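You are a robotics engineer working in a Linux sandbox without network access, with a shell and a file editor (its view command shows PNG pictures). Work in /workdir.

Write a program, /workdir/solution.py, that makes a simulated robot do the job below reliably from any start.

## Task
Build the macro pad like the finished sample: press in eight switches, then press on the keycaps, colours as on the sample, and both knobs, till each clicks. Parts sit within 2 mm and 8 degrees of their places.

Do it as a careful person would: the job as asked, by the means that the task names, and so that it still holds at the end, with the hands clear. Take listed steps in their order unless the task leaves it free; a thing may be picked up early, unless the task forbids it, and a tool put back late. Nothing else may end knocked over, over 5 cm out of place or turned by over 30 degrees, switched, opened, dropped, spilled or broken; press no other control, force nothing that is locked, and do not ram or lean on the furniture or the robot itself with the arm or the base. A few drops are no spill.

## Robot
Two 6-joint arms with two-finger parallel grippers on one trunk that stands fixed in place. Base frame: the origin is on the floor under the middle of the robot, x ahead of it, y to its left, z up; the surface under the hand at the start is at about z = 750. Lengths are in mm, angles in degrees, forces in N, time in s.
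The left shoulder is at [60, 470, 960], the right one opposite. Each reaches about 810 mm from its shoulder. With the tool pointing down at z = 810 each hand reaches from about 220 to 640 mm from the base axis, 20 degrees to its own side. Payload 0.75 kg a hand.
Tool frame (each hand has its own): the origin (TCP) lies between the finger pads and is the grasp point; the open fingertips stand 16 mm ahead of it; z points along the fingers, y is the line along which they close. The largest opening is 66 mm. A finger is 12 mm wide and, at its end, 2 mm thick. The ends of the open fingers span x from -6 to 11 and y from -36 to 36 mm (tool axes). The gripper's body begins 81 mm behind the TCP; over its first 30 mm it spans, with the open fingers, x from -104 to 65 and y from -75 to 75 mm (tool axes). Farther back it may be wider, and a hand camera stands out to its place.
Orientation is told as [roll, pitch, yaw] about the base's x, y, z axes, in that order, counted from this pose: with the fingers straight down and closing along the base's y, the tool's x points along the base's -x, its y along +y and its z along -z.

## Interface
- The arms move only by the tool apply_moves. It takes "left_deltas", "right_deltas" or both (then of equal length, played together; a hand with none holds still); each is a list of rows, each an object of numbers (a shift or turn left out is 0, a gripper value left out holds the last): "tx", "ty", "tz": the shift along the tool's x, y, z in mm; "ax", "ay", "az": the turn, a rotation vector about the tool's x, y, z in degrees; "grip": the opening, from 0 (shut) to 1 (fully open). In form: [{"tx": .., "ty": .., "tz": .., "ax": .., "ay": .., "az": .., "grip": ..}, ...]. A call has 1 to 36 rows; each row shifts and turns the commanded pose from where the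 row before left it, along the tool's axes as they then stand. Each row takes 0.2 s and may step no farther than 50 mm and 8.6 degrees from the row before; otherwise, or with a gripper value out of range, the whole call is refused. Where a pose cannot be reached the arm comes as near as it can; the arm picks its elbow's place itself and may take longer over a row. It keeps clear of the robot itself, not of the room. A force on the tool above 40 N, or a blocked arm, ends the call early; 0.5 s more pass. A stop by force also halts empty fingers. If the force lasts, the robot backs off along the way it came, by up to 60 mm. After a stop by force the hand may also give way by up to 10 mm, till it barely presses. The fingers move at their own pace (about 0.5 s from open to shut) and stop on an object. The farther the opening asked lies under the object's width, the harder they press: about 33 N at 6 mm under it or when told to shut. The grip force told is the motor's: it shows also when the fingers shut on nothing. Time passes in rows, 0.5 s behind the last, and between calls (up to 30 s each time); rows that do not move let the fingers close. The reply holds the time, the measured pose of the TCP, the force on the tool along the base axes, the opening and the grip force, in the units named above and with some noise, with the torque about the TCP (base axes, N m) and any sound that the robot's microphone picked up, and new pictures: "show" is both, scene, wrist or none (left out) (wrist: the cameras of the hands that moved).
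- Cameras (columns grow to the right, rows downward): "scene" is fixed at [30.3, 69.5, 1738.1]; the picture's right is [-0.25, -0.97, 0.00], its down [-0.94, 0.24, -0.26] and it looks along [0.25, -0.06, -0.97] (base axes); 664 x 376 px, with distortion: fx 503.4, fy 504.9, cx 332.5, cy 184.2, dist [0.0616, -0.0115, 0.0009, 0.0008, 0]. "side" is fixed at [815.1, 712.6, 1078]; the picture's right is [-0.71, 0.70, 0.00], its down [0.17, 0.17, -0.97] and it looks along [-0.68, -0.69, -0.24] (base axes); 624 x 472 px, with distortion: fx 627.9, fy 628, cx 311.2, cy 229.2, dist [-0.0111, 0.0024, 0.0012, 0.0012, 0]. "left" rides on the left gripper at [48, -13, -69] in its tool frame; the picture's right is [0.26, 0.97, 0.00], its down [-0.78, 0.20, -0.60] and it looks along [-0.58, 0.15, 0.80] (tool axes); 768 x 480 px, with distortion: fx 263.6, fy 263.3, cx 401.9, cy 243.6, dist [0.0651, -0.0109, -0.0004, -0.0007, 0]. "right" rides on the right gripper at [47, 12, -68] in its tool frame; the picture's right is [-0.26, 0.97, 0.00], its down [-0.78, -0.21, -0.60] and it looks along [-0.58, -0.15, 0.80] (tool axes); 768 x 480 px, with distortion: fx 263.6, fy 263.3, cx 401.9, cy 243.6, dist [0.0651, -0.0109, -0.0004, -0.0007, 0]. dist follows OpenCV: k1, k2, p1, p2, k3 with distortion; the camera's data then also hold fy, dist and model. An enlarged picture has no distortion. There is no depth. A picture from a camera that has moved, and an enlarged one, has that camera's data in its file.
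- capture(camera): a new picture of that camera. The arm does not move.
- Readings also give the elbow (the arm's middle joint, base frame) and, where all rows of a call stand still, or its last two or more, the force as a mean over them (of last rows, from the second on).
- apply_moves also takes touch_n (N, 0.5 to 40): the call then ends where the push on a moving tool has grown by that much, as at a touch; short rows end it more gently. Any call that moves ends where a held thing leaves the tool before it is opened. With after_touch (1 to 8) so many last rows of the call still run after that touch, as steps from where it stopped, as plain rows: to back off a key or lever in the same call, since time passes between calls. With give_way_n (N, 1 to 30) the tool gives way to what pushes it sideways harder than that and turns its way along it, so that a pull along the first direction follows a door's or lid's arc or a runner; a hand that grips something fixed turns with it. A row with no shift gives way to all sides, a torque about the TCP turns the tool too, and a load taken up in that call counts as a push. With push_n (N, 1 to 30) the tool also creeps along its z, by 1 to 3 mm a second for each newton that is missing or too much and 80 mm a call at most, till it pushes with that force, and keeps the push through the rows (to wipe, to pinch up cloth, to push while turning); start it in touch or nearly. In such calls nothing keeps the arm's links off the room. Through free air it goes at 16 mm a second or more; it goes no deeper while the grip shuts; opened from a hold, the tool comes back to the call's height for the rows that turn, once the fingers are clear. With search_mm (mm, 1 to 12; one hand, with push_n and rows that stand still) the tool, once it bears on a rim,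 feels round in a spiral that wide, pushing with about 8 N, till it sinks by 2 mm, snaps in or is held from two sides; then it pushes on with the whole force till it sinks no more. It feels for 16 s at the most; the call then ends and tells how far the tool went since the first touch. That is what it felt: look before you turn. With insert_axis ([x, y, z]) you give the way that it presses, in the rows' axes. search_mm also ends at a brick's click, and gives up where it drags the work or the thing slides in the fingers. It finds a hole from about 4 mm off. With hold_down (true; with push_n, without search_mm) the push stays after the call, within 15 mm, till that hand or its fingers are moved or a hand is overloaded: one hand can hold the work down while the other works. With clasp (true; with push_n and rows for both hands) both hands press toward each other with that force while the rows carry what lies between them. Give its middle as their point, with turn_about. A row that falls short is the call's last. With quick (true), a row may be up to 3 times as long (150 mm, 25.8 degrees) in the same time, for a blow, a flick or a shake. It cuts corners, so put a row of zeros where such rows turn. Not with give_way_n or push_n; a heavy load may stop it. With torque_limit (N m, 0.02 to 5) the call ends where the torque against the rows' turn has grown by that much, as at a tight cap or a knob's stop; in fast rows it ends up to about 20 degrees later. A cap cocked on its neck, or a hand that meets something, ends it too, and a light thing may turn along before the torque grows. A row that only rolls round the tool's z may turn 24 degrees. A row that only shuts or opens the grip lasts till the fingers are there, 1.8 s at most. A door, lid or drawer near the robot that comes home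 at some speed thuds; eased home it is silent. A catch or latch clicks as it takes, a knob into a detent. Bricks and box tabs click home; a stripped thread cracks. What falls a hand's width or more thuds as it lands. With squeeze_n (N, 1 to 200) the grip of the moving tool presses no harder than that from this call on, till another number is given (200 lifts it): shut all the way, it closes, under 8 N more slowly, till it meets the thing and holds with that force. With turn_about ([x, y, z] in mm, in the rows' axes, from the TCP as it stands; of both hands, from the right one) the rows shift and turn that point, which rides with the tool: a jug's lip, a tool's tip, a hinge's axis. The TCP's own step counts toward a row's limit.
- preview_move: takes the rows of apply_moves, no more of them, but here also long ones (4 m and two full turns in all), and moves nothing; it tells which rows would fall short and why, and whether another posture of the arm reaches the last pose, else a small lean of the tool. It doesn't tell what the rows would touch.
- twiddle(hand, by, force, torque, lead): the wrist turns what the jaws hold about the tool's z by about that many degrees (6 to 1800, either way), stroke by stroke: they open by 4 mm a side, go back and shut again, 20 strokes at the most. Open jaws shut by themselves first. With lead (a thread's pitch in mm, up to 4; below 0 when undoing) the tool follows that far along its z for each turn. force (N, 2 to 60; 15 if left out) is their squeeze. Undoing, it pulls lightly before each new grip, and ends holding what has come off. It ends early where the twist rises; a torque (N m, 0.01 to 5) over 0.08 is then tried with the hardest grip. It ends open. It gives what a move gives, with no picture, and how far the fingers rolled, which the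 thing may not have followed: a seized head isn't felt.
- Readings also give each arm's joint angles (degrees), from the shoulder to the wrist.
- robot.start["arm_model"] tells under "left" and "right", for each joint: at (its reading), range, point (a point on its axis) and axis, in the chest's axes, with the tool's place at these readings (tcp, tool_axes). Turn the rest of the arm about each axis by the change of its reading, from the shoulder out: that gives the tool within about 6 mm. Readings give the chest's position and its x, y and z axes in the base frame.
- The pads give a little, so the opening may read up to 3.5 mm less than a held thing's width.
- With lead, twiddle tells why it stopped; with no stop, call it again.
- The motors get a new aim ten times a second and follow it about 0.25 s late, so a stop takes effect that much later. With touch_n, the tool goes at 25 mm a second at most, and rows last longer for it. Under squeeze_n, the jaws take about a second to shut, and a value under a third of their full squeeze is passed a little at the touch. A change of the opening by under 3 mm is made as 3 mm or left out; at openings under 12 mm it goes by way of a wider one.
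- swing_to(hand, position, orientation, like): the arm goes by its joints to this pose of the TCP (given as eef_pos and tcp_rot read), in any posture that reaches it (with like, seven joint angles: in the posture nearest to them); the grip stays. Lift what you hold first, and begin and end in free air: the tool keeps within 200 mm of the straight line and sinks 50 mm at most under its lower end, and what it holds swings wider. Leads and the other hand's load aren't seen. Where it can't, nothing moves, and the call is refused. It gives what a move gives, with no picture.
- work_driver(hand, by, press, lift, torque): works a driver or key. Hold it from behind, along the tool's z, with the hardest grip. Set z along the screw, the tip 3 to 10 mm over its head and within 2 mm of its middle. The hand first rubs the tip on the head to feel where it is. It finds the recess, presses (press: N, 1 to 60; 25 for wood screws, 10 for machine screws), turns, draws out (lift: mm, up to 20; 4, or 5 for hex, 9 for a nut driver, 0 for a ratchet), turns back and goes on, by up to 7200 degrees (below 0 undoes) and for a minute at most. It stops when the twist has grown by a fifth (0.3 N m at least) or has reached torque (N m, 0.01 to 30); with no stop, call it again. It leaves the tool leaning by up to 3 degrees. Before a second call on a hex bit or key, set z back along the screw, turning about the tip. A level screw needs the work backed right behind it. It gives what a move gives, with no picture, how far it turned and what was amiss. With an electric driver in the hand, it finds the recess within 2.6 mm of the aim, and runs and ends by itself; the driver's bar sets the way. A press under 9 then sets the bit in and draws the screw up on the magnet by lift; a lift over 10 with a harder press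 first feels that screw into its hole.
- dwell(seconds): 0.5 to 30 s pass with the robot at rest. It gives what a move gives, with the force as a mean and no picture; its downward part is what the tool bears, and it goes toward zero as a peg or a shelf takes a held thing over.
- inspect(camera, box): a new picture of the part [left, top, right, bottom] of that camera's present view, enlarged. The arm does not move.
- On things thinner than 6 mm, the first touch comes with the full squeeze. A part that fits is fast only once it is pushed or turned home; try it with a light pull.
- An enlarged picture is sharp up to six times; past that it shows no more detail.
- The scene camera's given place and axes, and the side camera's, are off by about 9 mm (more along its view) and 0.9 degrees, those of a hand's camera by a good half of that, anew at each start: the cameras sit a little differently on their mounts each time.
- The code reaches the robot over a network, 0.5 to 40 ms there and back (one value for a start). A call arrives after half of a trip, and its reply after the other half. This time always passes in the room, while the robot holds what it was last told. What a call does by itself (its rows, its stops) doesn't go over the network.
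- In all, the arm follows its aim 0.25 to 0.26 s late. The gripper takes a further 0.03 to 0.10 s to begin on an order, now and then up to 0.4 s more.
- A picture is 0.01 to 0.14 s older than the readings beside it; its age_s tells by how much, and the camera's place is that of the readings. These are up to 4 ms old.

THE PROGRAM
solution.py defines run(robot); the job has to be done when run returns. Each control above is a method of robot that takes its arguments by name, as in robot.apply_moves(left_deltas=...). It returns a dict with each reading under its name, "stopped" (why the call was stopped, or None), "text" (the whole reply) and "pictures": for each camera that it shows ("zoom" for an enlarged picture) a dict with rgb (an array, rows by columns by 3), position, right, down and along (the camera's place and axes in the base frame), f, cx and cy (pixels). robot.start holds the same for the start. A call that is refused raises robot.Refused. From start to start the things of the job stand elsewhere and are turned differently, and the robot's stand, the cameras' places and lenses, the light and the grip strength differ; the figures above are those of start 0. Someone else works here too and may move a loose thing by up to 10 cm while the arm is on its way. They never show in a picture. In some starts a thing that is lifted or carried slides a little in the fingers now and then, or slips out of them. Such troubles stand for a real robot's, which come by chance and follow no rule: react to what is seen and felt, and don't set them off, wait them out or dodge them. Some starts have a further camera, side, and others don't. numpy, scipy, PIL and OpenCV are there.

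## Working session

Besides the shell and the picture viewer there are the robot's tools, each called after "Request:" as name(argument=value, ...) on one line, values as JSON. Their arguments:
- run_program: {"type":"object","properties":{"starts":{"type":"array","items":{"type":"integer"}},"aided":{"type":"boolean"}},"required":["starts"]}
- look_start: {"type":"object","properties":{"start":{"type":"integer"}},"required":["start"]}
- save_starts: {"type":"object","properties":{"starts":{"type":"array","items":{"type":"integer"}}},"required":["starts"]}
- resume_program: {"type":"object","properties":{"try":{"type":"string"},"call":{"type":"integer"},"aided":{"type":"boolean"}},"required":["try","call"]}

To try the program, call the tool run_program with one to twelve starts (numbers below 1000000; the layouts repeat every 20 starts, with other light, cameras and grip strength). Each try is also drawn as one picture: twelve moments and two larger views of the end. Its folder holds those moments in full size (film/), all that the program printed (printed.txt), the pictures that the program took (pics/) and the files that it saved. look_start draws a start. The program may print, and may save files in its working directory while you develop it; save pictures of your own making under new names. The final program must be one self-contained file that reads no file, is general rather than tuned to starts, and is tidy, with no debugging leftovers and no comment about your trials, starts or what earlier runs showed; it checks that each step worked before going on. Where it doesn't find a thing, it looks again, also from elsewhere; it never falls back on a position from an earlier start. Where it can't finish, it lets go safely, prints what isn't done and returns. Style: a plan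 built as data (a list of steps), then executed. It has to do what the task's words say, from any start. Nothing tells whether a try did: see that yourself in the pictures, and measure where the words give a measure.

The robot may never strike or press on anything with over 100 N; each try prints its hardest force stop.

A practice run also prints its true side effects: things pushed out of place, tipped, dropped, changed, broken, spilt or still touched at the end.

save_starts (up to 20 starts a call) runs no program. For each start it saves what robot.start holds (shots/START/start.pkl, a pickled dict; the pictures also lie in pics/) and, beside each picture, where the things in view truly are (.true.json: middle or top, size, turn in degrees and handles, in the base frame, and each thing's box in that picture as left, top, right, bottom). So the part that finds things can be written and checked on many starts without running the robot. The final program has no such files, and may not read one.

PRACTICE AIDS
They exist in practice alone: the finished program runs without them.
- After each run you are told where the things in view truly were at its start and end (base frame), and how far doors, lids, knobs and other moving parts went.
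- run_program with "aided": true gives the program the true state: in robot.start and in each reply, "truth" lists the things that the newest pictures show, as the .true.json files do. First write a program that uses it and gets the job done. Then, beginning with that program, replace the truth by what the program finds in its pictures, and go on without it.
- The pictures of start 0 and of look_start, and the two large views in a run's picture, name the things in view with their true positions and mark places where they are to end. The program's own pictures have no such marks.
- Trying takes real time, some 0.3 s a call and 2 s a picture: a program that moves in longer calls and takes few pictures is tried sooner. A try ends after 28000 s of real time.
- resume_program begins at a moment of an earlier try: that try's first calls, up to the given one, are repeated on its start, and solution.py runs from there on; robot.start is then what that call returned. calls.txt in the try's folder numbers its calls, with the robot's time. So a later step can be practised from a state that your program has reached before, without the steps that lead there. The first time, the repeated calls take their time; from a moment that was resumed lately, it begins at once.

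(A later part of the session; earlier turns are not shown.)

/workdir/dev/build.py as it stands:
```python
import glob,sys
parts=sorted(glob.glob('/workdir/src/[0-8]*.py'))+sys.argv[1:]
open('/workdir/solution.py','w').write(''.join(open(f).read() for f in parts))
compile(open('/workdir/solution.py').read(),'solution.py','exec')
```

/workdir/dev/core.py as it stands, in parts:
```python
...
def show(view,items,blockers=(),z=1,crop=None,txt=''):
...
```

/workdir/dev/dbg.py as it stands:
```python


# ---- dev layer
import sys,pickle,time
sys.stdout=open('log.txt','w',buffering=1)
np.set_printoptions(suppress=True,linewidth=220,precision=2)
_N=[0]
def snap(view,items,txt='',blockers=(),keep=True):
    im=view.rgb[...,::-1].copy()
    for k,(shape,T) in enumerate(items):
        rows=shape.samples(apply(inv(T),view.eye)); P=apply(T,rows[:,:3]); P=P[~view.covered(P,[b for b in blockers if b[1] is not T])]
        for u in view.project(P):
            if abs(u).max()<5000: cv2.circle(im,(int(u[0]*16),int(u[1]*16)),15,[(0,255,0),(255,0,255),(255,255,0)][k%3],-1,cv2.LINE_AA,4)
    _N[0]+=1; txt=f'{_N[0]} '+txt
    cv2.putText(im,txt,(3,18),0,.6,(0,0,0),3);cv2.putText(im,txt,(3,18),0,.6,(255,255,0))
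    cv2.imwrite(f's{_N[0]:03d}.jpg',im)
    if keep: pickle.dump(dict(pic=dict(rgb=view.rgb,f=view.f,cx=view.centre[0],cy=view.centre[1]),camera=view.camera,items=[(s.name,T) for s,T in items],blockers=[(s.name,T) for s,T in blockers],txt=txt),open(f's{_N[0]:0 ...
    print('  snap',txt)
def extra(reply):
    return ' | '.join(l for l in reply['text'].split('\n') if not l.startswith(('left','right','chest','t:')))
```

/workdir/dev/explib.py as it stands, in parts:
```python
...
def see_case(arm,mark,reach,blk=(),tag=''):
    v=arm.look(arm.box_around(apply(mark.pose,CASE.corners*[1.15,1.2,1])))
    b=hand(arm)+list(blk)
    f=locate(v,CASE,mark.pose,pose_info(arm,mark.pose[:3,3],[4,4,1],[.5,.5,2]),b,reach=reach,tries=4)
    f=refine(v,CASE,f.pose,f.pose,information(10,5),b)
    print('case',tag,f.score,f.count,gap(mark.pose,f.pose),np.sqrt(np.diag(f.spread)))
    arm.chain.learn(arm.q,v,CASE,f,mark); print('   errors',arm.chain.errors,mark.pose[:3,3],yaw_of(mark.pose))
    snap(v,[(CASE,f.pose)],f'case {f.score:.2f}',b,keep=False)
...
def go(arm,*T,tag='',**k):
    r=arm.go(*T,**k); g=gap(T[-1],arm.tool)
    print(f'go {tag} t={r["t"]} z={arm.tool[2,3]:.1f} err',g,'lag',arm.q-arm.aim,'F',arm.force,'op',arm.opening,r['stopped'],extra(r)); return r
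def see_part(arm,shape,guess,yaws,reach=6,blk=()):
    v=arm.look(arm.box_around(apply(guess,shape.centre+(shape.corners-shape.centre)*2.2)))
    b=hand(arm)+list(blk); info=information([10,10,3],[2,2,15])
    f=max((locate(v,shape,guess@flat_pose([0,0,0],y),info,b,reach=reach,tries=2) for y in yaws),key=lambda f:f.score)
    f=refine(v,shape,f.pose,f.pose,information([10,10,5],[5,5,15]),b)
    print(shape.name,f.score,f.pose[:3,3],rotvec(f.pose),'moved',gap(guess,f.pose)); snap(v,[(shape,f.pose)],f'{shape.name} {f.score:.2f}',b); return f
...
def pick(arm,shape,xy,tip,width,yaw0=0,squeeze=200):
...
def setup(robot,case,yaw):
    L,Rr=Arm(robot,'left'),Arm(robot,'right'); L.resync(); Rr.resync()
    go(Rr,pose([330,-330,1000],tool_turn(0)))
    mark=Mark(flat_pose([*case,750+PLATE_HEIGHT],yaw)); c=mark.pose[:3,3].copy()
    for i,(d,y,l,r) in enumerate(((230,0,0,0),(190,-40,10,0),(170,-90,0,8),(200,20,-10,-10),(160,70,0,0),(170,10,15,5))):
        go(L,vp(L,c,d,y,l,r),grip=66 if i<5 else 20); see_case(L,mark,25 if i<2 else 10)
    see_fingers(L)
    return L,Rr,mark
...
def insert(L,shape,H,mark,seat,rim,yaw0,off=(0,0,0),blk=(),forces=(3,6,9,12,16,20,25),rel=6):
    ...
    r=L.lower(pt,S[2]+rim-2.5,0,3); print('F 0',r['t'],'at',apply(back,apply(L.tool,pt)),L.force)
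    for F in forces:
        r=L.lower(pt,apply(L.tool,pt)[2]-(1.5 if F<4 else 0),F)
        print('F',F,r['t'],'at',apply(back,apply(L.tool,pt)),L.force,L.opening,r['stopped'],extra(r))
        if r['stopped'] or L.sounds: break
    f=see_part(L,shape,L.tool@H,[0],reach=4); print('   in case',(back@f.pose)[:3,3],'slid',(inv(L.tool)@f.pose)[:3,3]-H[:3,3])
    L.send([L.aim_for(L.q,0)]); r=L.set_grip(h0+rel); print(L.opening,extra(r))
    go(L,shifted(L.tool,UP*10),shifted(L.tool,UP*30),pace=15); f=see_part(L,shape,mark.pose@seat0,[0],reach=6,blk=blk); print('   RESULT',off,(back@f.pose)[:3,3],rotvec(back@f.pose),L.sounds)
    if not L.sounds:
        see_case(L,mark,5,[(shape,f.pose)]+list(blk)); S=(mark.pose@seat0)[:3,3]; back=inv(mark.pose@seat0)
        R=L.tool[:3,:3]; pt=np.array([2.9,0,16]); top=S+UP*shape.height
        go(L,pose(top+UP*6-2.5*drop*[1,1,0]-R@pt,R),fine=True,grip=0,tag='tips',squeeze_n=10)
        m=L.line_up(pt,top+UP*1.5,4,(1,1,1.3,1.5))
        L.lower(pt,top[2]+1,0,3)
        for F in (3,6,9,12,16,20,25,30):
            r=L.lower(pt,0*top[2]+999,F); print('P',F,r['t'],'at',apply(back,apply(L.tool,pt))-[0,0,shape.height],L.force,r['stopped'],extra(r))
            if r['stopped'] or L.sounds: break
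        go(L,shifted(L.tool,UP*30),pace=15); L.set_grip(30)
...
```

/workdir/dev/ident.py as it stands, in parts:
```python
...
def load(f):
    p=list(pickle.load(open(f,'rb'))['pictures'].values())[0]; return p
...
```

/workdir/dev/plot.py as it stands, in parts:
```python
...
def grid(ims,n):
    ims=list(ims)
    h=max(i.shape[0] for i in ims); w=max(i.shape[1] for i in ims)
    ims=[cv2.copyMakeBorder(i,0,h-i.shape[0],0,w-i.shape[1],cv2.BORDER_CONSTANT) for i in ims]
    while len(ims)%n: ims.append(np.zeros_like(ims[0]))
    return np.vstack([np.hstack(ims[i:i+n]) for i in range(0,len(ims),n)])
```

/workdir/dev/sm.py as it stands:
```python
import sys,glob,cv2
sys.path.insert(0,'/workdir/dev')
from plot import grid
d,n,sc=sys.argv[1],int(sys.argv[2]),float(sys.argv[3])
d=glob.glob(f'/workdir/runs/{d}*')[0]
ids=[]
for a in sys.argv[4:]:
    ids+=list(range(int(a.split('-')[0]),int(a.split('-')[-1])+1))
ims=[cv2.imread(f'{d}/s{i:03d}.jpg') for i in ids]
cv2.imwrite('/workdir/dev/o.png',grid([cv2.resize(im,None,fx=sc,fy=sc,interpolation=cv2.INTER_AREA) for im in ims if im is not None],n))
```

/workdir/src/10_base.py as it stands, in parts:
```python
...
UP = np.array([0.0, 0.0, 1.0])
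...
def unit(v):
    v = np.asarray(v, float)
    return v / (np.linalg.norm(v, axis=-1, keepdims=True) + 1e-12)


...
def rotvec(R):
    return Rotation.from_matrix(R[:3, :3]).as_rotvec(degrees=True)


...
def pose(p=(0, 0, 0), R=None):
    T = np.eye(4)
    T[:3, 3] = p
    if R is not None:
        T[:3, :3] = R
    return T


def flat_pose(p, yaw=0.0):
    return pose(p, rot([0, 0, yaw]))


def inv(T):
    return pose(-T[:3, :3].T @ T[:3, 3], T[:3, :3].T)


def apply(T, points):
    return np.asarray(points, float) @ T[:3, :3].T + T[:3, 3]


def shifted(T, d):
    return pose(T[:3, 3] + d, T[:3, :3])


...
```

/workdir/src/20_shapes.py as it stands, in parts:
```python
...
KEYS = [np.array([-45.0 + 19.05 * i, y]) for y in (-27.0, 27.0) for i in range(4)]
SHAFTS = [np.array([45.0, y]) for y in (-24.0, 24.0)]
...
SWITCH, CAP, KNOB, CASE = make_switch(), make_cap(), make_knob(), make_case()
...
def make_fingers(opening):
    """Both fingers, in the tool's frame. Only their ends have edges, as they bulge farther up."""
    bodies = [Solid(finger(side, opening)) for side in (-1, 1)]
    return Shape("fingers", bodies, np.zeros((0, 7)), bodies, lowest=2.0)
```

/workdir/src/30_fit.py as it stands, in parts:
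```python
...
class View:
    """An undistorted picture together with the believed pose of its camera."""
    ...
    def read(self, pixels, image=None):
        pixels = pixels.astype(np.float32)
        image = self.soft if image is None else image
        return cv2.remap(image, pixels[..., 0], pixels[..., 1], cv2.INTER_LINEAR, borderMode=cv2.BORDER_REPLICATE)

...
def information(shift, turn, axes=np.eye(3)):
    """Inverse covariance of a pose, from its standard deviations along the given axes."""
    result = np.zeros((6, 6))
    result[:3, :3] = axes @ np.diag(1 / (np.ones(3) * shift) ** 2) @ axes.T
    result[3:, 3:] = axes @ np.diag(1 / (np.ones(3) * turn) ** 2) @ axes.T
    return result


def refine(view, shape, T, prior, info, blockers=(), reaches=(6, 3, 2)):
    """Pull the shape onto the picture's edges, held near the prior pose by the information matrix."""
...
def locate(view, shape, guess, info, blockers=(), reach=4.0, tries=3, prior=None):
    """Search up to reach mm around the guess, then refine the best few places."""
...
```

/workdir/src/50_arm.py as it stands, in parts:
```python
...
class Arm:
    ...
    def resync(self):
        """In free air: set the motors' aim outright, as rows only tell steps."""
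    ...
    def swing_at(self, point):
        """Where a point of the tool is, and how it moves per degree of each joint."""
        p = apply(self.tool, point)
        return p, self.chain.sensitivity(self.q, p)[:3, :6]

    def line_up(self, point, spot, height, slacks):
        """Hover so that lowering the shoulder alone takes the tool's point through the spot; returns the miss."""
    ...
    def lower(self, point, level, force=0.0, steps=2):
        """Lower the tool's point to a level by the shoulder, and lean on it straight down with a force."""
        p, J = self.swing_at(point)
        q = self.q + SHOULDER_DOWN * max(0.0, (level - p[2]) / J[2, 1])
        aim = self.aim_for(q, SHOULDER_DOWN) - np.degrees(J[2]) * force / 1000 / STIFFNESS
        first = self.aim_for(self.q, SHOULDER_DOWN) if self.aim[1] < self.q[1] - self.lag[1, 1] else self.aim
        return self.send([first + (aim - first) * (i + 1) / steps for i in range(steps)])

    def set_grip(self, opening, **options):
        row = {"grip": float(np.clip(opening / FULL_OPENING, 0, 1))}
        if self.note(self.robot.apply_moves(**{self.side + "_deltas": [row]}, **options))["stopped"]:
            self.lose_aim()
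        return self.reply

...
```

View /workdir/dev/o.png

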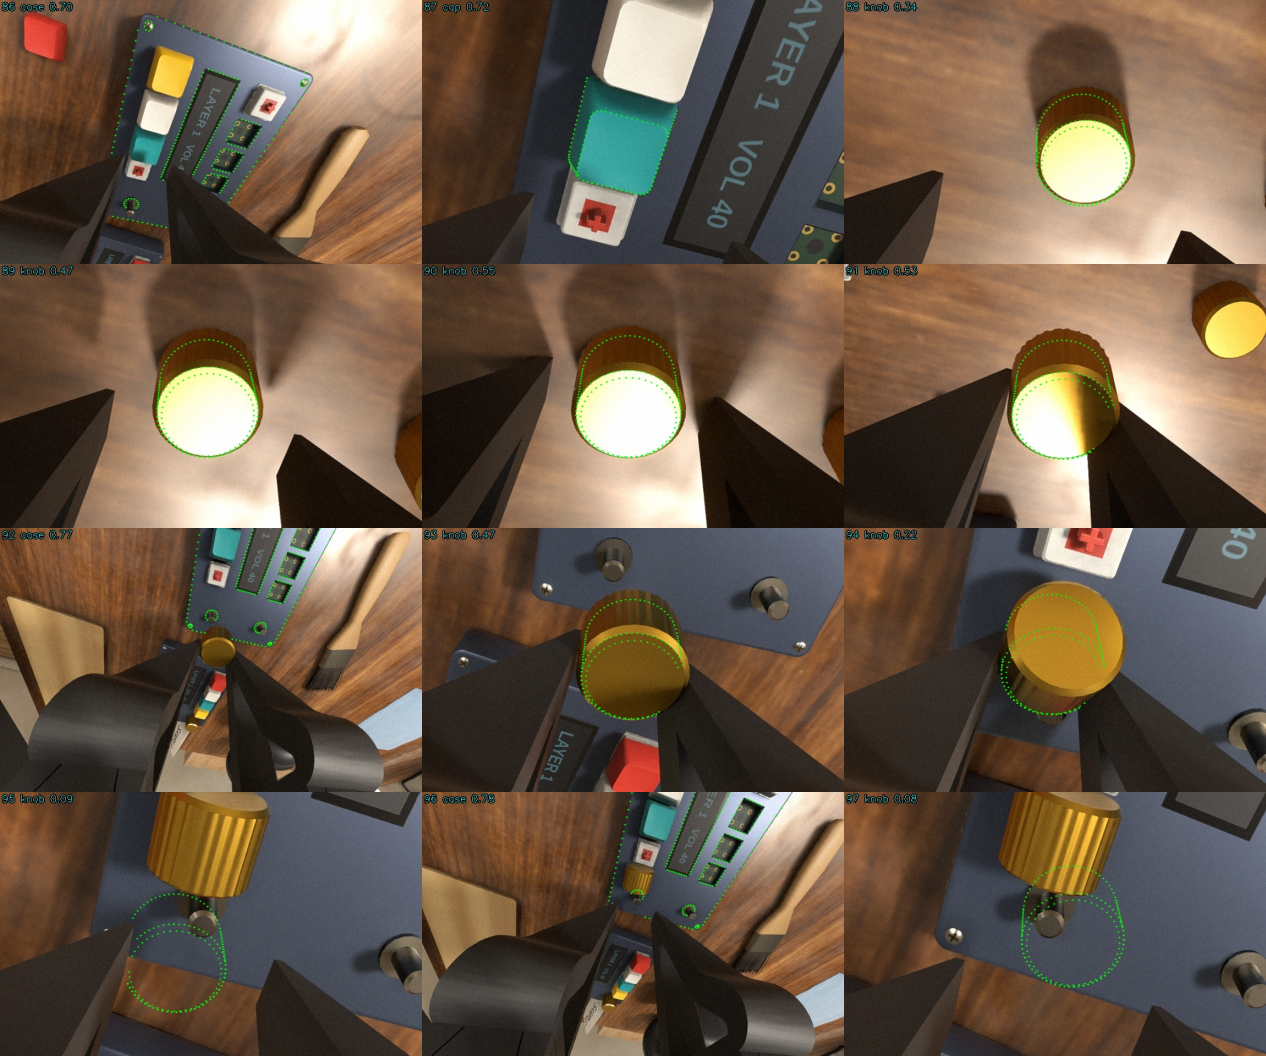

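```bash
cd /workdir/dev; cat > k4.py <<'E'
from core import *
ims=[]
for n in (88,89,90,91,93):
    d=pickle.load(open(f'/workdir/runs/013_start0/s{n:03d}.pkl','rb'))
    v=View(d['pic'],d['camera']); T=d['items'][0][1]
    tool=d['blockers'][0][1]; b=[(make_fingers(33.9 if n<91 else 18.5),tool)]
    c=apply(T,KNOB.centre); ray=unit(c-v.eye)
    res=[]
    for dz in (-4,0,4,8,12,16):
        G=pose(T[:3,3]-ray*dz)
        t=time.time()
        f=locate(v,KNOB,G,information([10,10,1],[1,1,15]),b,reach=4,tries=3)
        f2=refine(v,KNOB,f.pose,f.pose,information([10,10,5],[5,5,15]),b)
        print(n,dz,G[:3,3],round(f.score,2),f.pose[:3,3],round(f2.score,2),f2.pose[:3,3],rotvec(f2.pose),round(time.time()-t,2))
        res.append(f2)
    f=max(res,key=lambda f:f.score)
    ims.append(show(v,[(KNOB,f.pose)],b,crop=200,txt=f'{n} {f.score:.2f}'))
cv2.imwrite('o.png',grid(ims,3))
E
python3 k4.py
```

```text
88 -4 [249.77 170.29 739.7 ] 0.41 [250.04 171.33 739.08] 0.47 [250.91 171.77 737.81] [ 1.82 -2.7  -0.85] 0.03
88 0 [248.14 169.73 743.3 ] 0.46 [246.73 170.61 743.35] 0.49 [246.11 170.31 743.92] [-1.25  3.53 -4.74] 0.02
88 4 [246.5  169.16 746.91] 0.83 [243.9  169.06 749.94] 0.83 [243.86 169.06 750.01] [ 0.18 -0.34 -0.61] 0.02
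88 8 [244.86 168.59 750.51] 0.84 [243.85 169.05 750.02] 0.84 [243.86 169.06 750.01] [ 0.19 -0.34 -0.55] 0.02
88 12 [243.23 168.03 754.12] 0.84 [243.84 169.04 750.09] 0.83 [243.86 169.05 750.01] [ 0.14 -0.35 10.66] 0.02
88 16 [241.59 167.46 757.72] 0.33 [240.34 167.47 756.86] 0.35 [241.18 167.6  755.76] [ 0.08 -0.99 11.09] 0.02
89 -4 [251.06 170.83 738.56] 0.55 [248.7  170.52 741.8 ] 0.55 [248.59 170.48 741.91] [ 0.28  0.08 -0.33] 0.03
89 0 [249.28 170.25 742.09] 0.55 [248.59 170.47 741.92] 0.55 [248.59 170.48 741.91] [ 0.29  0.08 -0.34] 0.02
89 4 [247.49 169.67 745.63] 0.44 [244.85 168.96 747.87] 0.84 [244.07 168.92 749.56] [ 0.17 -0.46 -0.23] 0.02
89 8 [245.71 169.1  749.16] 0.84 [244.06 168.92 749.57] 0.84 [244.06 168.92 749.57] [ 0.17 -0.44 -0.22] 0.03
89 12 [243.92 168.52 752.69] 0.84 [244.03 168.91 749.61] 0.84 [244.07 168.92 749.57] [ 0.18 -0.45 -0.24] 0.03
89 16 [242.14 167.94 756.22] 0.26 [240.03 168.16 755.03] 0.32 [241.04 168.8  753.72] [ 2.13 -0.84  9.51] 0.03
90 -4 [250.86 170.38 739.76] 0.55 [248.98 169.87 743.02] 0.55 [248.82 169.84 743.16] [ 0.1  -0.01 -1.16] 0.02
90 0 [248.82 169.84 743.16] 0.55 [248.8  169.84 743.18] 0.55 [248.83 169.83 743.16] [ 0.08 -0.04 -1.41] 0.02
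90 4 [246.79 169.3  746.56] 0.43 [245.98 168.65 746.78] 0.45 [245.57 168.65 747.  ] [-0.24  3.47  0.85] 0.03
90 8 [244.75 168.76 749.96] 0.8 [244.22 168.62 749.38] 0.8 [244.24 168.62 749.37] [ 0.19 -0.46  0.35] 0.03
90 12 [242.71 168.21 753.36] 0.35 [241.72 168.42 752.17] 0.36 [241.98 168.45 751.78] [ 0.03  0.32 -2.52] 0.03
90 16 [240.67 167.67 756.75] 0.26 [238.84 168.3  756.13] 0.27 [238.91 168.28 756.14] [ 0.01 -1.02 -3.62] 0.03
91 -4 [253.76 171.23 806.99] 0.42 [253.06 171.21 807.89] 0.46 [252.67 171.14 808.62] [ 0.96 -1.36  1.78] 0.02
91 0 [251.7  170.66 810.37] 0.52 [250.8  170.66 810.83] 0.51 [250.85 170.66 810.75] [-0.4  -0.32  2.69] 0.02
91 4 [249.65 170.08 813.75] 0.44 [248.57 170.41 813.57] 0.47 [248.07 170.07 814.01] [-1.93  1.75  2.59] 0.02
91 8 [247.59 169.51 817.13] 0.76 [246.46 169.15 816.77] 0.75 [246.5  169.15 816.74] [-1.14 -1.36  2.93] 0.02
91 12 [245.53 168.93 820.51] 0.39 [243.96 169.4  819.72] 0.46 [245.23 169.4  818.2 ] [0.15 0.12 4.07] 0.02
91 16 [243.47 168.36 823.89] 0.3 [241.35 167.94 822.63] 0.33 [241.5  167.96 822.42] [-0.68  0.67 13.61] 0.02
93 -4 [402.99  72.23 808.82] 0.37 [402.59  72.21 810.  ] 0.46 [402.08  73.89 812.11] [ 0.61  0.09 -0.  ] 0.02
93 0 [402.07  74.06 812.26] 0.47 [402.11  73.92 812.16] 0.48 [402.07  74.06 812.26] [0.92 0.02 0.12] 0.02
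93 4 [401.14  75.89 815.69] 0.4 [400.95  76.98 816.49] 0.47 [400.83  77.25 817.03] [-0.73 -1.04  0.14] 0.02
93 8 [400.21  77.71 819.13] 0.67 [399.79  78.43 818.92] 0.68 [399.79  78.44 818.93] [0.43 0.17 0.25] 0.02
93 12 [399.28  79.54 822.56] 0.4 [398.66  79.58 820.9 ] 0.67 [399.78  78.46 818.95] [0.48 0.18 0.26] 0.02
93 16 [398.35  81.37 826.  ] 0.29 [397.93  82.65 824.56] 0.28 [397.91  82.67 824.57] [0.22 0.42 2.25] 0.02
```

View /workdir/dev/o.png

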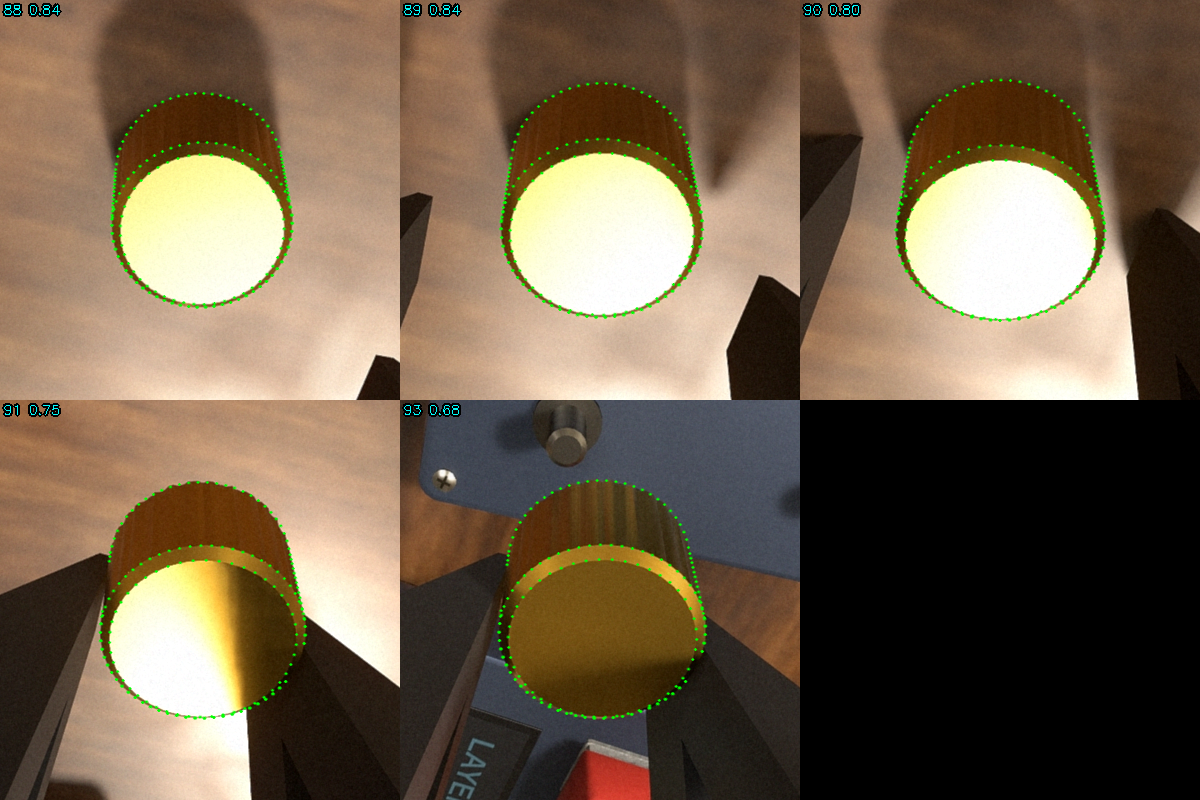

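```bash
cd /workdir; python3 - <<'E'
s=open('dev/explib.py').read()
s=s.replace("""    f=max((locate(v,shape,guess@flat_pose([0,0,0],y),info,b,reach=reach,tries=2) for y in yaws),key=lambda f:f.score)
""","""    ray=unit(apply(guess,shape.centre)-v.eye)
    f=max((locate(v,shape,shifted(guess,ray*dz)@flat_pose([0,0,0],y),information([10,10,1],[1,1,15]),b,reach=reach,tries=2) for y in yaws for dz in ((-4,0,4) if shape is KNOB else (0,))),key=lambda f:f.score)
""")
s+='''
def tips(L,shape,mark,seat0,forces,blk=()):
    see_case(L,mark,5,[(shape,mark.pose@seat0)]+list(blk)); S=(mark.pose@seat0)[:3,3]; back=inv(mark.pose@seat0); L.sounds.clear()
    R=L.tool[:3,:3]; pt=np.array([2.9,0,16]); top=S+UP*shape.height
    p,J=L.swing_at(pt); drop=J[:,1]/-J[2,1]
    go(L,pose(top+UP*9-2.5*drop*[1,1,0]-R@pt,R),fine=True,grip=0,tag='tips',squeeze_n=10)
    m=L.line_up(pt,top+UP*3,4,(1,1,1.3,1.5))
    L.lower(pt,top[2]+1,0,3)
    for F in forces:
        r=L.lower(pt,999,F); print('P',F,r['t'],'at',apply(back,apply(L.tool,pt))-[0,0,shape.height],L.force,r['stopped'],extra(r))
        if r['stopped'] or L.sounds: break
    go(L,shifted(L.tool,UP*30),pace=15); L.set_grip(30)
    f=see_part(L,shape,mark.pose@seat0,[0],reach=6,blk=blk); print('   RESULT',(back@f.pose)[:3,3],rotvec(back@f.pose),L.sounds)
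def tug(L,shape,mark,seat0,squeeze,blk=()):
    back=inv(mark.pose@seat0); R=L.tool[:3,:3]; S=(mark.pose@seat0)[:3,3]
    G=pose(S+UP*(4+16)-R@[2.9,0,0],R)
    go(L,shifted(G,UP*15),G,fine=True,grip=30,tag='tug')
    L.set_grip(0,squeeze_n=squeeze); print('closed',L.opening)
    for i in range(5):
        r=go(L,shifted(L.tool,UP*2),tag='pull'); print(apply(back,apply(L.tool,[2.9,0,16])),L.opening)
    f=see_part(L,shape,mark.pose@seat0,[0],reach=10,blk=blk); print('   TUGGED',(back@f.pose)[:3,3],rotvec(back@f.pose),L.sounds)
    L.set_grip(30)
    if L.adrift: L.resync()
    go(L,shifted(L.tool,UP*30),pace=15)
'''
s=s.replace("    if not L.sounds:\n        see_case(L,mark,5,[(shape,f.pose)]","    if not L.sounds and press:\n        see_case(L,mark,5,[(shape,f.pose)]").replace("rel=6):","rel=6,press=True):")
open('dev/explib.py','w').write(s)
E
cat > dev/exp6.py <<'E'
def run(robot):
    L,Rr,mark=setup(robot,(411,113),-81); blk=[]
    for i,xy in enumerate([(441,229),(495,144)]):
        print('=====',xy)
        H=pick(L,SWITCH,xy,3.5,15.6,squeeze=20)
        seat=pose([*KEYS[i*2],-5]); insert(L,SWITCH,H,mark,seat,5,-81,(0,0,0),blk,forces=(3,6))
    print('===== cap 1')
    H=pick(L,CAP,(290,243),2.5,18,squeeze=20)
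    seat=pose([*KEYS[0],5.3]); insert(L,CAP,H,mark,seat,5,-81,forces=(2,3),press=False)
    tips(L,CAP,mark,seat,(1,2,3,4,5,6,7,8,10,12,15,20,25))
    tug(L,CAP,mark,seat,6)
    print('===== cap 2')
    H=pick(L,CAP,(355,223),2.5,18,squeeze=20)
    seat=pose([*KEYS[2],5.3]); insert(L,CAP,H,mark,seat,5,-81,forces=(2,3),press=False)
    for i,xy in enumerate(((244,169),(228,204))):
        print('===== knob',i)
        H=pick(L,KNOB,xy,4,20,squeeze=25)
        seat=pose([*SHAFTS[i],2]); insert(L,KNOB,H,mark,seat,10,-81,(0,0,0),blk,forces=(3,3,3,3,3,3,6,9,12,16,20,25) if i else (3,3,3,3,3),press=False)
        tips(L,KNOB,mark,seat,(2,4,6,8,10,12,15,20,25))
        tug(L,KNOB,mark,seat,6)
    go(L,shifted(L.tool,UP*50))
E
python3 dev/build.py dev/dbg.py dev/explib.py dev/exp6.py
```

```text
(no output)
```

Request:
run_program(starts=[0])

```text
start 0: the program ran to its end; ended at 264 s after 264 calls; force stops 0; side effects: none; picture: runs/014_start0/film.png
truly, at the start (base frame, mm): macro pad case middle [411.0, 113.0, 765.0], turned -81.0 degrees; key switch middle [257.0, 90.0, 758.0], turned 14.0 degrees; red blank keycap middle [359.0, -159.0, 755.0], turned 97.0 degrees; key switch middle [248.0, 283.0, 758.0], turned -62.0 degrees; white blank keycap middle [293.0, -94.0, 760.0], turned -177.0 degrees; key switch middle [467.0, 324.0, 758.0], turned 106.0 degrees; teal blank keycap middle [286.0, -225.0, 755.0], turned 29.0 degrees; key switch middle [494.0, 133.0, 758.0], turned 38.0 degrees; yellow blank keycap middle [290.0, 239.0, 755.0], turned 11.0 degrees; key switch middle [441.0, 219.0, 758.0], turned 11.0 degrees; teal blank keycap middle [260.0, 46.0, 755.0], turned 174.0 degrees; key switch middle [310.0, 357.0, 758.0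], turned 115.0 degrees; yellow blank keycap middle [351.0, -203.0, 755.0], turned -147.0 degrees; key switch middle [256.0, 432.0, 758.0], turned 20.0 degrees; white blank keycap middle [357.0, 214.0, 755.0], turned -72.0 degrees; key switch middle [226.0, 379.0, 758.0], turned 21.0 degrees
truly, at the end (base frame, mm): macro pad case middle [410.0, 114.0, 765.0], turned -81.0 degrees; key switch middle [257.0, 90.0, 758.0], turned 14.0 degrees; red blank keycap middle [359.0, -159.0, 755.0], turned 97.0 degrees; key switch middle [248.0, 283.0, 758.0], turned -62.0 degrees; white blank keycap middle [293.0, -94.0, 760.0], turned -177.0 degrees; key switch middle [467.0, 324.0, 758.0], turned 106.0 degrees; teal blank keycap middle [286.0, -225.0, 755.0], turned 29.0 degrees; key switch middle [383.0, 116.0, 771.0], turned -81.0 degrees; yellow blank keycap middle [377.0, 154.0, 779.0], turned -82.0 degrees; key switch middle [377.0, 154.0, 771.0], turned -82.0 degrees; teal blank keycap middle [260.0, 46.0, 755.0], turned 174.0 degrees; key switch middle [310.0, 357.0, 758.0], turned 115.0 degrees; yellow blank keycap middle [351.0, -203.0, 755.0], turned -147.0 degrees; key switch middle [256.0, 432.0, 758.0], turned 20.0 degrees; white blank keycap middle [383.0, 116.0, 780.0], turned -171.0 degrees; key switch middle [226.0, 379.0, 758.0], turned 21.0 degrees
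```

```bash
cd /workdir; f=$(ls -d runs/* | tail -1); echo $f; grep -E "^(=====|F |P |   RESULT|   TUG|   in case|lined|closed|held|go pull|\[)" $f/log.txt | cut -c1-200
```

```text
runs/014_start0
===== (441, 229)
closed 14.7 19.2 
held [ 2.8  -0.01 17.39] [-0.14 -0.19  0.12]
lined [-0.06  0.1 ] tries 2.1 h 3.458255239888672 rot err [0.21 0.28 0.03] [[ 0.13  2.44  0.67  0.18  0.55  0.22]
F 0 36.0 at [0.26 0.56 4.65] [-1.5  2.6  4.9]
F 3 37.0 at [0.26 0.56 4.55] [-6.2  6.2  8.2] 14.7 None 
F 6 37.9 at [0.36 0.54 4.45] [-0.7  0.6  9.7] 14.7 None 
   in case [-0.51  0.8   5.72] slid [ 0.55 -0.2  -0.92]
   RESULT (0, 0, 0) [0.68 0.56 3.32] [ 4.04 -2.21 -0.7 ] []
P 3 44.8 at [1.37 0.37 1.34] [-1.   0.7  3.7] None 
P 6 45.7 at [1.53 0.52 1.02] [0.4 0.8 8.5] None 
P 9 46.6 at [1.65 0.6  0.82] [ 1.   0.2 10.4] None 
P 12 47.6 at [ 1.39  0.45 -0.35] [-0.4  1.  12.2] None heard: snap
   RESULT (0, 0, 0) [-0.32  0.1   1.52] [ 0.07  0.34 -0.22] ['heard: snap']
===== (495, 144)
closed 14.7 19.5 
held [ 2.46  0.03 18.15] [0.21 0.38 0.67]
lined [-0.53 -0.39] tries 5.1 h 3.4200567259773607 rot err [-0.29 -0.08  0.11] [[ 0.16  2.6   0.66  0.16  0.22  0.23]
F 0 75.4 at [ 0.21 -0.55  3.99] [-2.3  2.8  5.6]
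F 3 76.3 at [ 0.21 -0.55  3.89] [-4.9  4.7  7.8] 14.7 None 
F 6 77.2 at [ 0.38 -0.72  3.68] [-1.9  1.1  9.5] 14.7 None 
   in case [-0.94 -0.02  4.62] slid [ 0.53 -0.13 -0.91]
   RESULT (0, 0, 0) [-0.97 -0.01  2.84] [ 0.06  0.5  -0.02] []
P 3 85.5 at [ 0.55 -0.08  1.31] [-0.5  1.1  5.8] None 
P 6 86.7 at [0.94 0.17 0.6 ] [0.3 0.3 9.3] None heard: snap
   RESULT (0, 0, 0) [-0.63 -0.25  1.9 ] [ 0.1   0.38 -0.03] ['heard: snap']
===== cap 1
closed 16.4 18.7 
held [ 3.06  0.11 17.94] [1.61 1.83 0.06]
lined [0.15 0.04] tries 0.0 h 1.4567598858451447 rot err [0.08 0.18 0.24] [[ 0.11  2.35  0.8   0.16  0.24  0.12]
F 0 104.5 at [-0.7  -0.37  2.34] [-5.4  3.4  3.3]
F 2 105.4 at [-0.6  -0.38  2.14] [-3.7  2.7  6.2] 16.4 None 
F 3 106.3 at [-0.5  -0.4   1.94] [-2.9  1.7  8.2] 16.4 None 
   in case [-1.32  0.42  2.73] slid [ 0.3  -0.14 -0.67]
   RESULT (0, 0, 0) [-0.66  0.07  1.58] [-0.69 -1.37 -0.48] []
P 1 112.9 at [-0.7  -0.3  -0.68] [ 0.2 -0.5  3. ] None 
P 2 113.8 at [-0.68 -0.21 -0.98] [-4.2  4.7  5.3] None 
P 3 114.8 at [-0.58 -0.22 -0.98] [-1.9  2.   7.2] None 
P 4 115.7 at [-0.56 -0.13 -1.08] [-1.2  1.1  9.9] None 
P 5 116.6 at [-0.56 -0.13 -1.08] [-1.   1.7 10.8] None 
P 6 117.5 at [-0.66 -0.11 -1.08] [-4.5  3.5 10.6] None 
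P 7 118.5 at [-0.56 -0.13 -1.08] [-4.8  4.5  9.3] None 
P 8 119.4 at [-0.58 -0.   -1.06] [-2.8  2.6 11.3] None 
P 10 120.3 at [-0.59 -0.1  -1.16] [-3.7  5.6 13.3] None 
P 12 121.3 at [-0.4  -0.13 -1.16] [ 0.5  0.2 16.7] None 
P 15 122.2 at [-0.39 -0.13 -1.16] [-4.9  4.5 17.4] None 
P 20 123.1 at [-0.28 -0.05 -1.36] [ 2.7 -2.1 24.6] None 
P 25 124.0 at [-0.28 -0.05 -1.46] [ 4.1 -1.9 30.5] None 
   RESULT [-0.72 -0.17  1.2 ] [-0.79 -0.66 -0.37] []
closed 16.8
go pull t=130.3 z=791.2 err [-0.18  0.41 -1.29  0.1   0.02  0.01] lag [-0.02  2.61  0.72 -0.01 -0.43 -0.07] F [ 1.2 -1.6 -6.7] op 17.1 None 
[-0.17 -0.76  1.92] 17.1
go pull t=131.1 z=791.7 err [ 0.11 -0.09 -1.5   0.   -0.    0.  ] lag [-0.02  2.68  0.66  0.07 -0.5  -0.13] F [ 0.1 -0.8 -6.3] op 17.1 None 
[-0.06 -0.67  2.42] 17.1
go pull t=131.8 z=792.0 err [-0.2  -0.09 -1.71 -0.02  0.1  -0.  ] lag [-0.03  2.7   0.68  0.17 -0.47 -0.2 ] F [ 0.8 -0.9 -5.2] op 17.1 None 
[-0.01 -0.91  2.71] 17.1
go pull t=132.5 z=793.3 err [ 0.51 -0.4  -0.71 -0.07 -0.12  0.01] lag [-0.02  2.59  0.65  0.04 -0.53 -0.1 ] F [ 3.7 -3.5 -5.5] op 17.1 None 
[ 0.51 -0.45  3.99] 17.1
go pull t=133.3 z=794.6 err [-0.29  0.21 -0.71  0.   -0.    0.01] lag [-0.02  2.51  0.81  0.06 -0.46 -0.11] F [ 0.5 -0.1 -5.8] op 17.1 None 
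[ 0.25 -0.7   5.28] 17.1
   TUGGED [-0.38 -0.06  4.16] [-1.27  1.55  0.61] []
===== cap 2
closed 16.4 16.8 
held [ 2.99 -0.04 17.5 ] [ 0.64  1.45 -0.42]
lined [ 0.32 -0.2 ] tries 2.0 h 4.059978015079992 rot err [-0.15 -0.13  0.21] [[ 0.11  2.43  0.76  0.16  0.12  0.3 ]
F 0 154.8 at [-0.35 -1.    1.7 ] [-4.7  5.   2.7]
F 2 155.7 at [-0.23 -0.92  1.4 ] [-5.2  5.1  7. ] 16.4 None 
F 3 156.6 at [ 0.29 -0.91  0.7 ] [0.8 0.3 6.5] 16.4 None 
   in case [-0.49 -0.33  1.46] slid [ 0.29 -0.06 -0.56]
   RESULT (0, 0, 0) [-0.37  0.25  3.08] [-0.82  0.31  0.09] []
===== knob 0
closed 18.9 22.7 
held [ 2.95  0.05 18.6 ] [ 0.42 -0.63  0.01]
lined [ 0.07 -0.34] tries 2.0 h 3.0940455874820145 rot err [-0.02 -0.26 -0.23] [[ 0.11  2.47  0.75  0.11  0.4   0.22]
F 0 178.5 at [ 0.12 -0.68  8.97] [-7.   7.4  2.6]
F 3 179.4 at [-0.09 -1.19  5.99] [0.1 0.2 3.5] 18.9 None 
F 3 180.3 at [ 0.   -1.31  4.09] [ 2.8 -3.1  3.2] 18.9 None 
F 3 181.3 at [-0.09 -1.31  2.  ] [ 2.2 -2.8  2.8] 18.9 None 
F 3 182.2 at [-0.2 -1.4  1. ] [-0.8  0.2  4.8] 18.9 None 
F 3 183.1 at [-0.2 -1.4  0.9] [ 3.6 -3.6  7.1] 18.9 None 
   in case [-0.53 -0.69  1.37] slid [ 0.04 -0.07 -0.57]
   RESULT (0, 0, 0) [-0.96 -0.67  2.9 ] [ 0.19 -0.15 -4.43] []
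P 2 191.3 at [-0.73 -1.09  0.95] [ 3.2 -2.9  6.9] None 
P 4 192.2 at [-0.74 -1.18  0.85] [-0.2  0.1  9.4] None 
P 6 193.1 at [-0.22 -0.75  0.64] [ 3.6 -3.1 13. ] None 
P 8 194.1 at [-0.36 -0.93  0.64] [-2.6  2.  12. ] None 
P 10 195.0 at [-0.37 -1.03  0.54] [-5.4  6.6 13.2] None 
P 12 195.9 at [-0.27 -1.04  0.44] [ 1.8 -2.  15. ] None 
P 15 196.8 at [-0.72 -1.1  -0.55] [-1.7  2.8 17.6] None heard: snap
   RESULT [-0.55 -0.37  0.64] [ 0.21 -0.1  -3.81] ['heard: snap']
closed 19.2
go pull t=203.2 z=788.5 err [-0.29  0.31 -0.99  0.09  0.11  0.01] lag [-0.03  2.77  0.64 -0.05 -0.24 -0.05] F [ 0.6  1.  -6.1] op 19.2 None 
[-0.85 -1.79  2.62] 19.2
go pull t=203.9 z=788.8 err [-0.08  0.1  -1.68  0.1   0.01  0.01] lag [-0.    2.86  0.63 -0.14 -0.36  0.02] F [-1.6  3.5 -6.3] op 19.2 None 
[-0.99 -1.85  2.94] 19.2
go pull t=204.6 z=789.0 err [ 0.2 -0.1 -1.8  0.  -0.   0. ] lag [-0.03  2.88  0.62 -0.08 -0.44 -0.04] F [ 4.6 -5.5 -7.2] op 19.2 None 
[-0.86 -1.67  3.14] 19.2
go pull t=205.4 z=789.1 err [ 0.   0.  -1.9  0.  -0.   0. ] lag [-0.02  2.84  0.7  -0.08 -0.5  -0.04] F [ 4.6 -5.1 -6.3] op 19.2 None 
[-0.86 -1.67  3.24] 19.2
go pull t=206.1 z=789.3 err [-0.02 -0.   -1.82 -0.1  -0.01 -0.01] lag [-0.04  2.77  0.82 -0.02 -0.63 -0.09] F [ 4.8 -5.  -6.6] op 19.2 None 
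[-0.84 -1.69  3.42] 19.2
   TUGGED [-0.88 -0.9   2.07] [-0.25 -0.6  -4.34] ['heard: snap']
===== knob 1
closed 17.5 23.0 
held [ 3.39  2.36 27.82] [ 0.34  1.88 13.98]
lined [ 0.23 -0.28] tries 1.1 h 2.464072966418712 rot err [0.19 0.07 0.29] [[ 0.16  2.38  0.8   0.03  0.37  0.2 ]
F 0 226.1 at [0.82 0.39 8.58] [ 0.6 -1.5  2.2]
F 3 227.0 at [-0.94 -0.6   4.17] [ 0.6 -1.1  2.2] 17.5 None 
F 3 227.9 at [-2.7  -2.19 -1.34] [-4.4  3.9  2.3] 17.5 None 
F 3 228.9 at [-3.49 -2.68 -4.41] [-2.1  2.4  5.1] 17.5 None 
F 3 229.8 at [-3.37 -2.6  -4.51] [0.1 0.7 8. ] 17.1 None 
F 3 230.7 at [-3.37 -2.6  -4.61] [-1.2  0.9  8.9] 17.1 None 
F 3 231.7 at [-3.37 -2.6  -4.61] [-0.5  1.4  8.1] 17.1 None 
F 6 232.6 at [-3.26 -2.52 -4.81] [ 2.6 -3.6 10.6] 17.1 None 
F 9 233.5 at [-3.14 -2.44 -5.21] [-2.8  3.2 10.5] 17.1 None 
F 12 234.4 at [-4.72 -3.   -7.96] [ 0.1  0.4 11.3] 16.4 None 
F 16 235.3 at [ -8.11  -2.11 -15.6 ] [-2.4  4.2 -0.6] 3.8 stopped in row 2 (left hand): the held thing left the tool; the commanded pose is now the measured one stopped in row 2 (left hand): the held 
   in case [ -2.61  -0.88 -17.85] slid [-6.07  0.61  2.6 ]
   RESULT (0, 0, 0) [ 0.31  5.55 -1.72] [1.17 1.88 3.29] []
P 2 242.9 at [ 1.26 -0.1   4.12] [ 0.7 -0.8  3.1] None 
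P 4 243.8 at [-0.88 -1.25 -0.21] [-3.5  3.3  2.4] None 
P 6 244.8 at [-2.39 -2.26 -5.12] [ 2.  -1.6  4.4] None 
P 8 245.7 at [-2.33 -2.12 -5.35] [ 5.2 -5.9 14. ] None 
P 10 246.6 at [-2.45 -2.2  -5.45] [-1.7  0.4 14.3] None 
P 12 247.6 at [-2.27 -2.13 -5.49] [ 7.7 -8.8 17.3] None 
P 15 248.5 at [-2.36 -2.08 -5.58] [ 0.8 -0.7 18.4] None 
P 20 249.4 at [-2.31 -2.   -5.71] [ 4.8 -5.8 24.4] None 
P 25 250.3 at [-2.09 -2.27 -5.46] [ 9.5 -8.4 29.5] None 
   RESULT [-4.35  4.82  5.09] [0.56 2.95 1.9 ] []
closed 5.9
go pull t=257.7 z=788.8 err [-0.18  0.01 -1.59  0.08  0.11  0.01] lag [ 0.04  2.61  0.42 -0.01 -0.2   0.07] F [ 5.3 -5.7 -5.9] op 5.9 None 
[-0.69 -2.28  2.8 ] 5.9
go pull t=258.4 z=788.6 err [-0.02 -0.   -2.12 -0.1  -0.01 -0.01] lag [ 0.02  2.51  0.72  0.03 -0.62  0.  ] F [  9.5 -11.3  -3.9] op 5.9 None 
[-0.67 -2.3   2.68] 5.9
go pull t=259.1 z=788.6 err [ 0.  0. -2.  0.  0.  0.] lag [ 0.04  2.57  0.58 -0.03 -0.46  0.06] F [ 9.8 -9.2 -4.8] op 5.9 None 
[-0.67 -2.3   2.68] 5.9
go pull t=259.8 z=788.7 err [ 0.   0.  -1.9  0.  -0.   0. ] lag [ 0.04  2.56  0.58 -0.03 -0.45  0.06] F [  9.8 -10.8  -4.8] op 5.9 None 
[-0.67 -2.3   2.78] 5.9
go pull t=260.6 z=788.7 err [-0.   0.1 -2.  -0.   0.  -0. ] lag [ 0.03  2.55  0.62 -0.03 -0.47  0.05] F [  9.  -10.1  -5.9] op 5.9 None 
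[-0.77 -2.28  2.78] 5.9
   TUGGED [ 4.2  -2.46  0.57] [ 0.56 -0.25 -1.34] []
```

```bash
cd /workdir; awk '/===== knob 1/{p=1} p' runs/014_start0/log.txt | head -24 | cut -c1-220; n=$(awk '/===== knob 1/{p=1} p' runs/014_start0/log.txt | grep -m1 snap | awk '{print $2}'); python3 dev/sm.py 014 3 0.55 $n-$((n+5))
```

```text
===== knob 1
go view t=211.6 z=825.1 err [ 1.54 -3.6   3.77 -0.77 -0.71 -0.08] lag [ 0.07  2.17 -0.28 -0.2   0.03  0.08] F [ 3.6 -5.8 -4.3] op 34.3 None 
knob 0.20703866835395315 [233.89 218.96 745.75] [0.98 2.65 2.42] moved [ 5.89 14.96 -4.25  0.98  2.65  2.42]
  snap 58 knob 0.21
go hover t=213.4 z=780.2 err [ 0.18 -2.4   1.21 -0.56 -0.21 -0.05] lag [ 0.23  0.09 -0.13  0.02 -0.12  0.06] F [ 0.6 -1.7  3.5] op 34.3 None 
knob 0.22549906664761424 [235.73 219.8  742.26] [ 1.47  2.03 -0.61] moved [ 1.84  0.84 -3.49  0.43 -0.59 -3.04]
  snap 59 knob 0.23
go down t=215.1 z=764.9 err [-0.27 -1.19  3.18 -0.31 -0.04  0.39] lag [ 0.18 -0.43 -0.09  0.32  0.32  0.34] F [-2.7 -0.1 16.3] op 34.6 None 
knob 0.20905390688716322 [235.97 219.73 738.43] [-0.2   2.65  7.47] moved [ 0.24 -0.07 -3.83 -1.52  0.53  8.11]
  snap 60 knob 0.21
in tool [-0.14  1.27  6.73  0.    0.    0.  ]
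closed 17.5 23.0 
go lift t=218.0 z=828.8 err [ 1.12 -0.92  3.99 -0.46 -0.49  0.33] lag [ 0.13  1.82  0.8  -0.16 -0.22  0.27] F [ 0.5  0.1 -6. ] op 17.5 None 
knob 0.14648822930798042 [237.01 221.28 801.04] [-0.29  1.45 13.89] moved [-0.31  2.37 -1.36  0.58 -0.66  6.1 ]
  snap 61 knob 0.15
held [ 3.39  2.36 27.82] [ 0.34  1.88 13.98]
go over t=221.4 z=831.5 err [-1.91  1.33 -6.4   0.4   0.36 -0.26] lag [ 0.19  0.19  0.44 -0.12 -0.2   0.04] F [-0.1  0.   1.8] op 17.5 None 
case  0.5976792873551413 227 [-0.61  0.07 -0.73 -0.33 -0.44 -0.63] [0.05 0.07 0.24 0.35 0.37 0.1 ]
   errors [-0.02 -0.54  0.57 -3.38  1.43  0.57  0.44 -5.12 -4.5   0.13  0.43 -0.22  0.   -0.   -2.37  0.23 -0.1   0.  ] [412.48 123.59 768.  ] -79.53883335027093
  snap 62 case 0.60
knob 0.1699599324912166 [441.48  85.47 801.01] [  0.19   1.53 -63.16] moved [-1.42 -0.39 -2.92  0.53  0.68  6.55]
  snap 63 knob 0.17
go hover t=223.2 z=808.2 err [-1.48  1.24 -5.59  0.53  0.45  0.15] lag [-0.02  0.48  0.04 -0.03  0.19 -0.  ] F [ 0.1 -0.4  2.7] op 17.5 None 
lined [ 0.23 -0.28] tries 1.1 h 2.464072966418712 rot err [0.19 0.07 0.29] [[ 0.16  2.38  0.8   0.03  0.37  0.2 ]
```

View /workdir/dev/o.png

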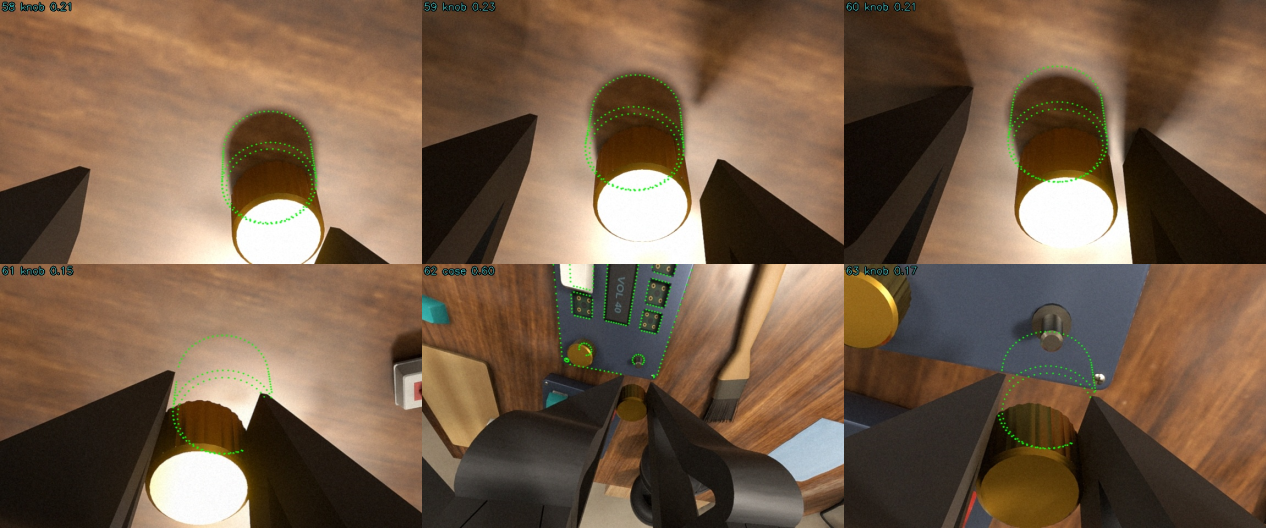

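```bash
cd /workdir; cat > dev/exp6.py <<'E'
def run(robot):
    L,Rr,mark=setup(robot,(411,113),-81); blk=[]
    for i,xy in enumerate([(441,229),(495,144),(467,334)]):
        print('=====',xy)
        H=pick(L,SWITCH,xy,3.5,15.6,squeeze=20)
        seat=pose([*KEYS[i],-5]); insert(L,SWITCH,H,mark,seat,5,-81,(0,0,0),blk,forces=(3,6))
    print('===== cap 1')
    H=pick(L,CAP,(290,243),2.5,18,squeeze=20)
    seat=pose([*KEYS[1],5.3]); insert(L,CAP,H,mark,seat,5,-81,forces=(2,3),press=False)
    tips(L,CAP,mark,seat,(2,4,6,8,10,12,15,20,25))
    tug(L,CAP,mark,seat,6)
    print('===== cap 2')
    H=pick(L,CAP,(355,223),2.5,18,squeeze=30)
    seat=pose([*KEYS[2],5.3]); insert(L,CAP,H,mark,seat,5,-81,forces=(3,6,9,12,15,20))
    print('===== cap 3')
    H=pick(L,CAP,(262,50),2.5,18,squeeze=30)
    seat=pose([*KEYS[0],5.3]); insert(L,CAP,H,mark,seat,5,-81,forces=(3,6,9,12,15,20))
    for i,xy in enumerate(((244,169),(222,210))):
        print('===== knob',i)
        H=pick(L,KNOB,xy,4,20,squeeze=35)
        seat=pose([*SHAFTS[i],2]); insert(L,KNOB,H,mark,seat,10,-81,(0,0,0),blk,forces=(3,3,3,3,3,3,6,9,12,16,20,25))
    go(L,shifted(L.tool,UP*50))
E
python3 dev/build.py dev/dbg.py dev/explib.py dev/exp6.py
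```

```text
(no output)
```

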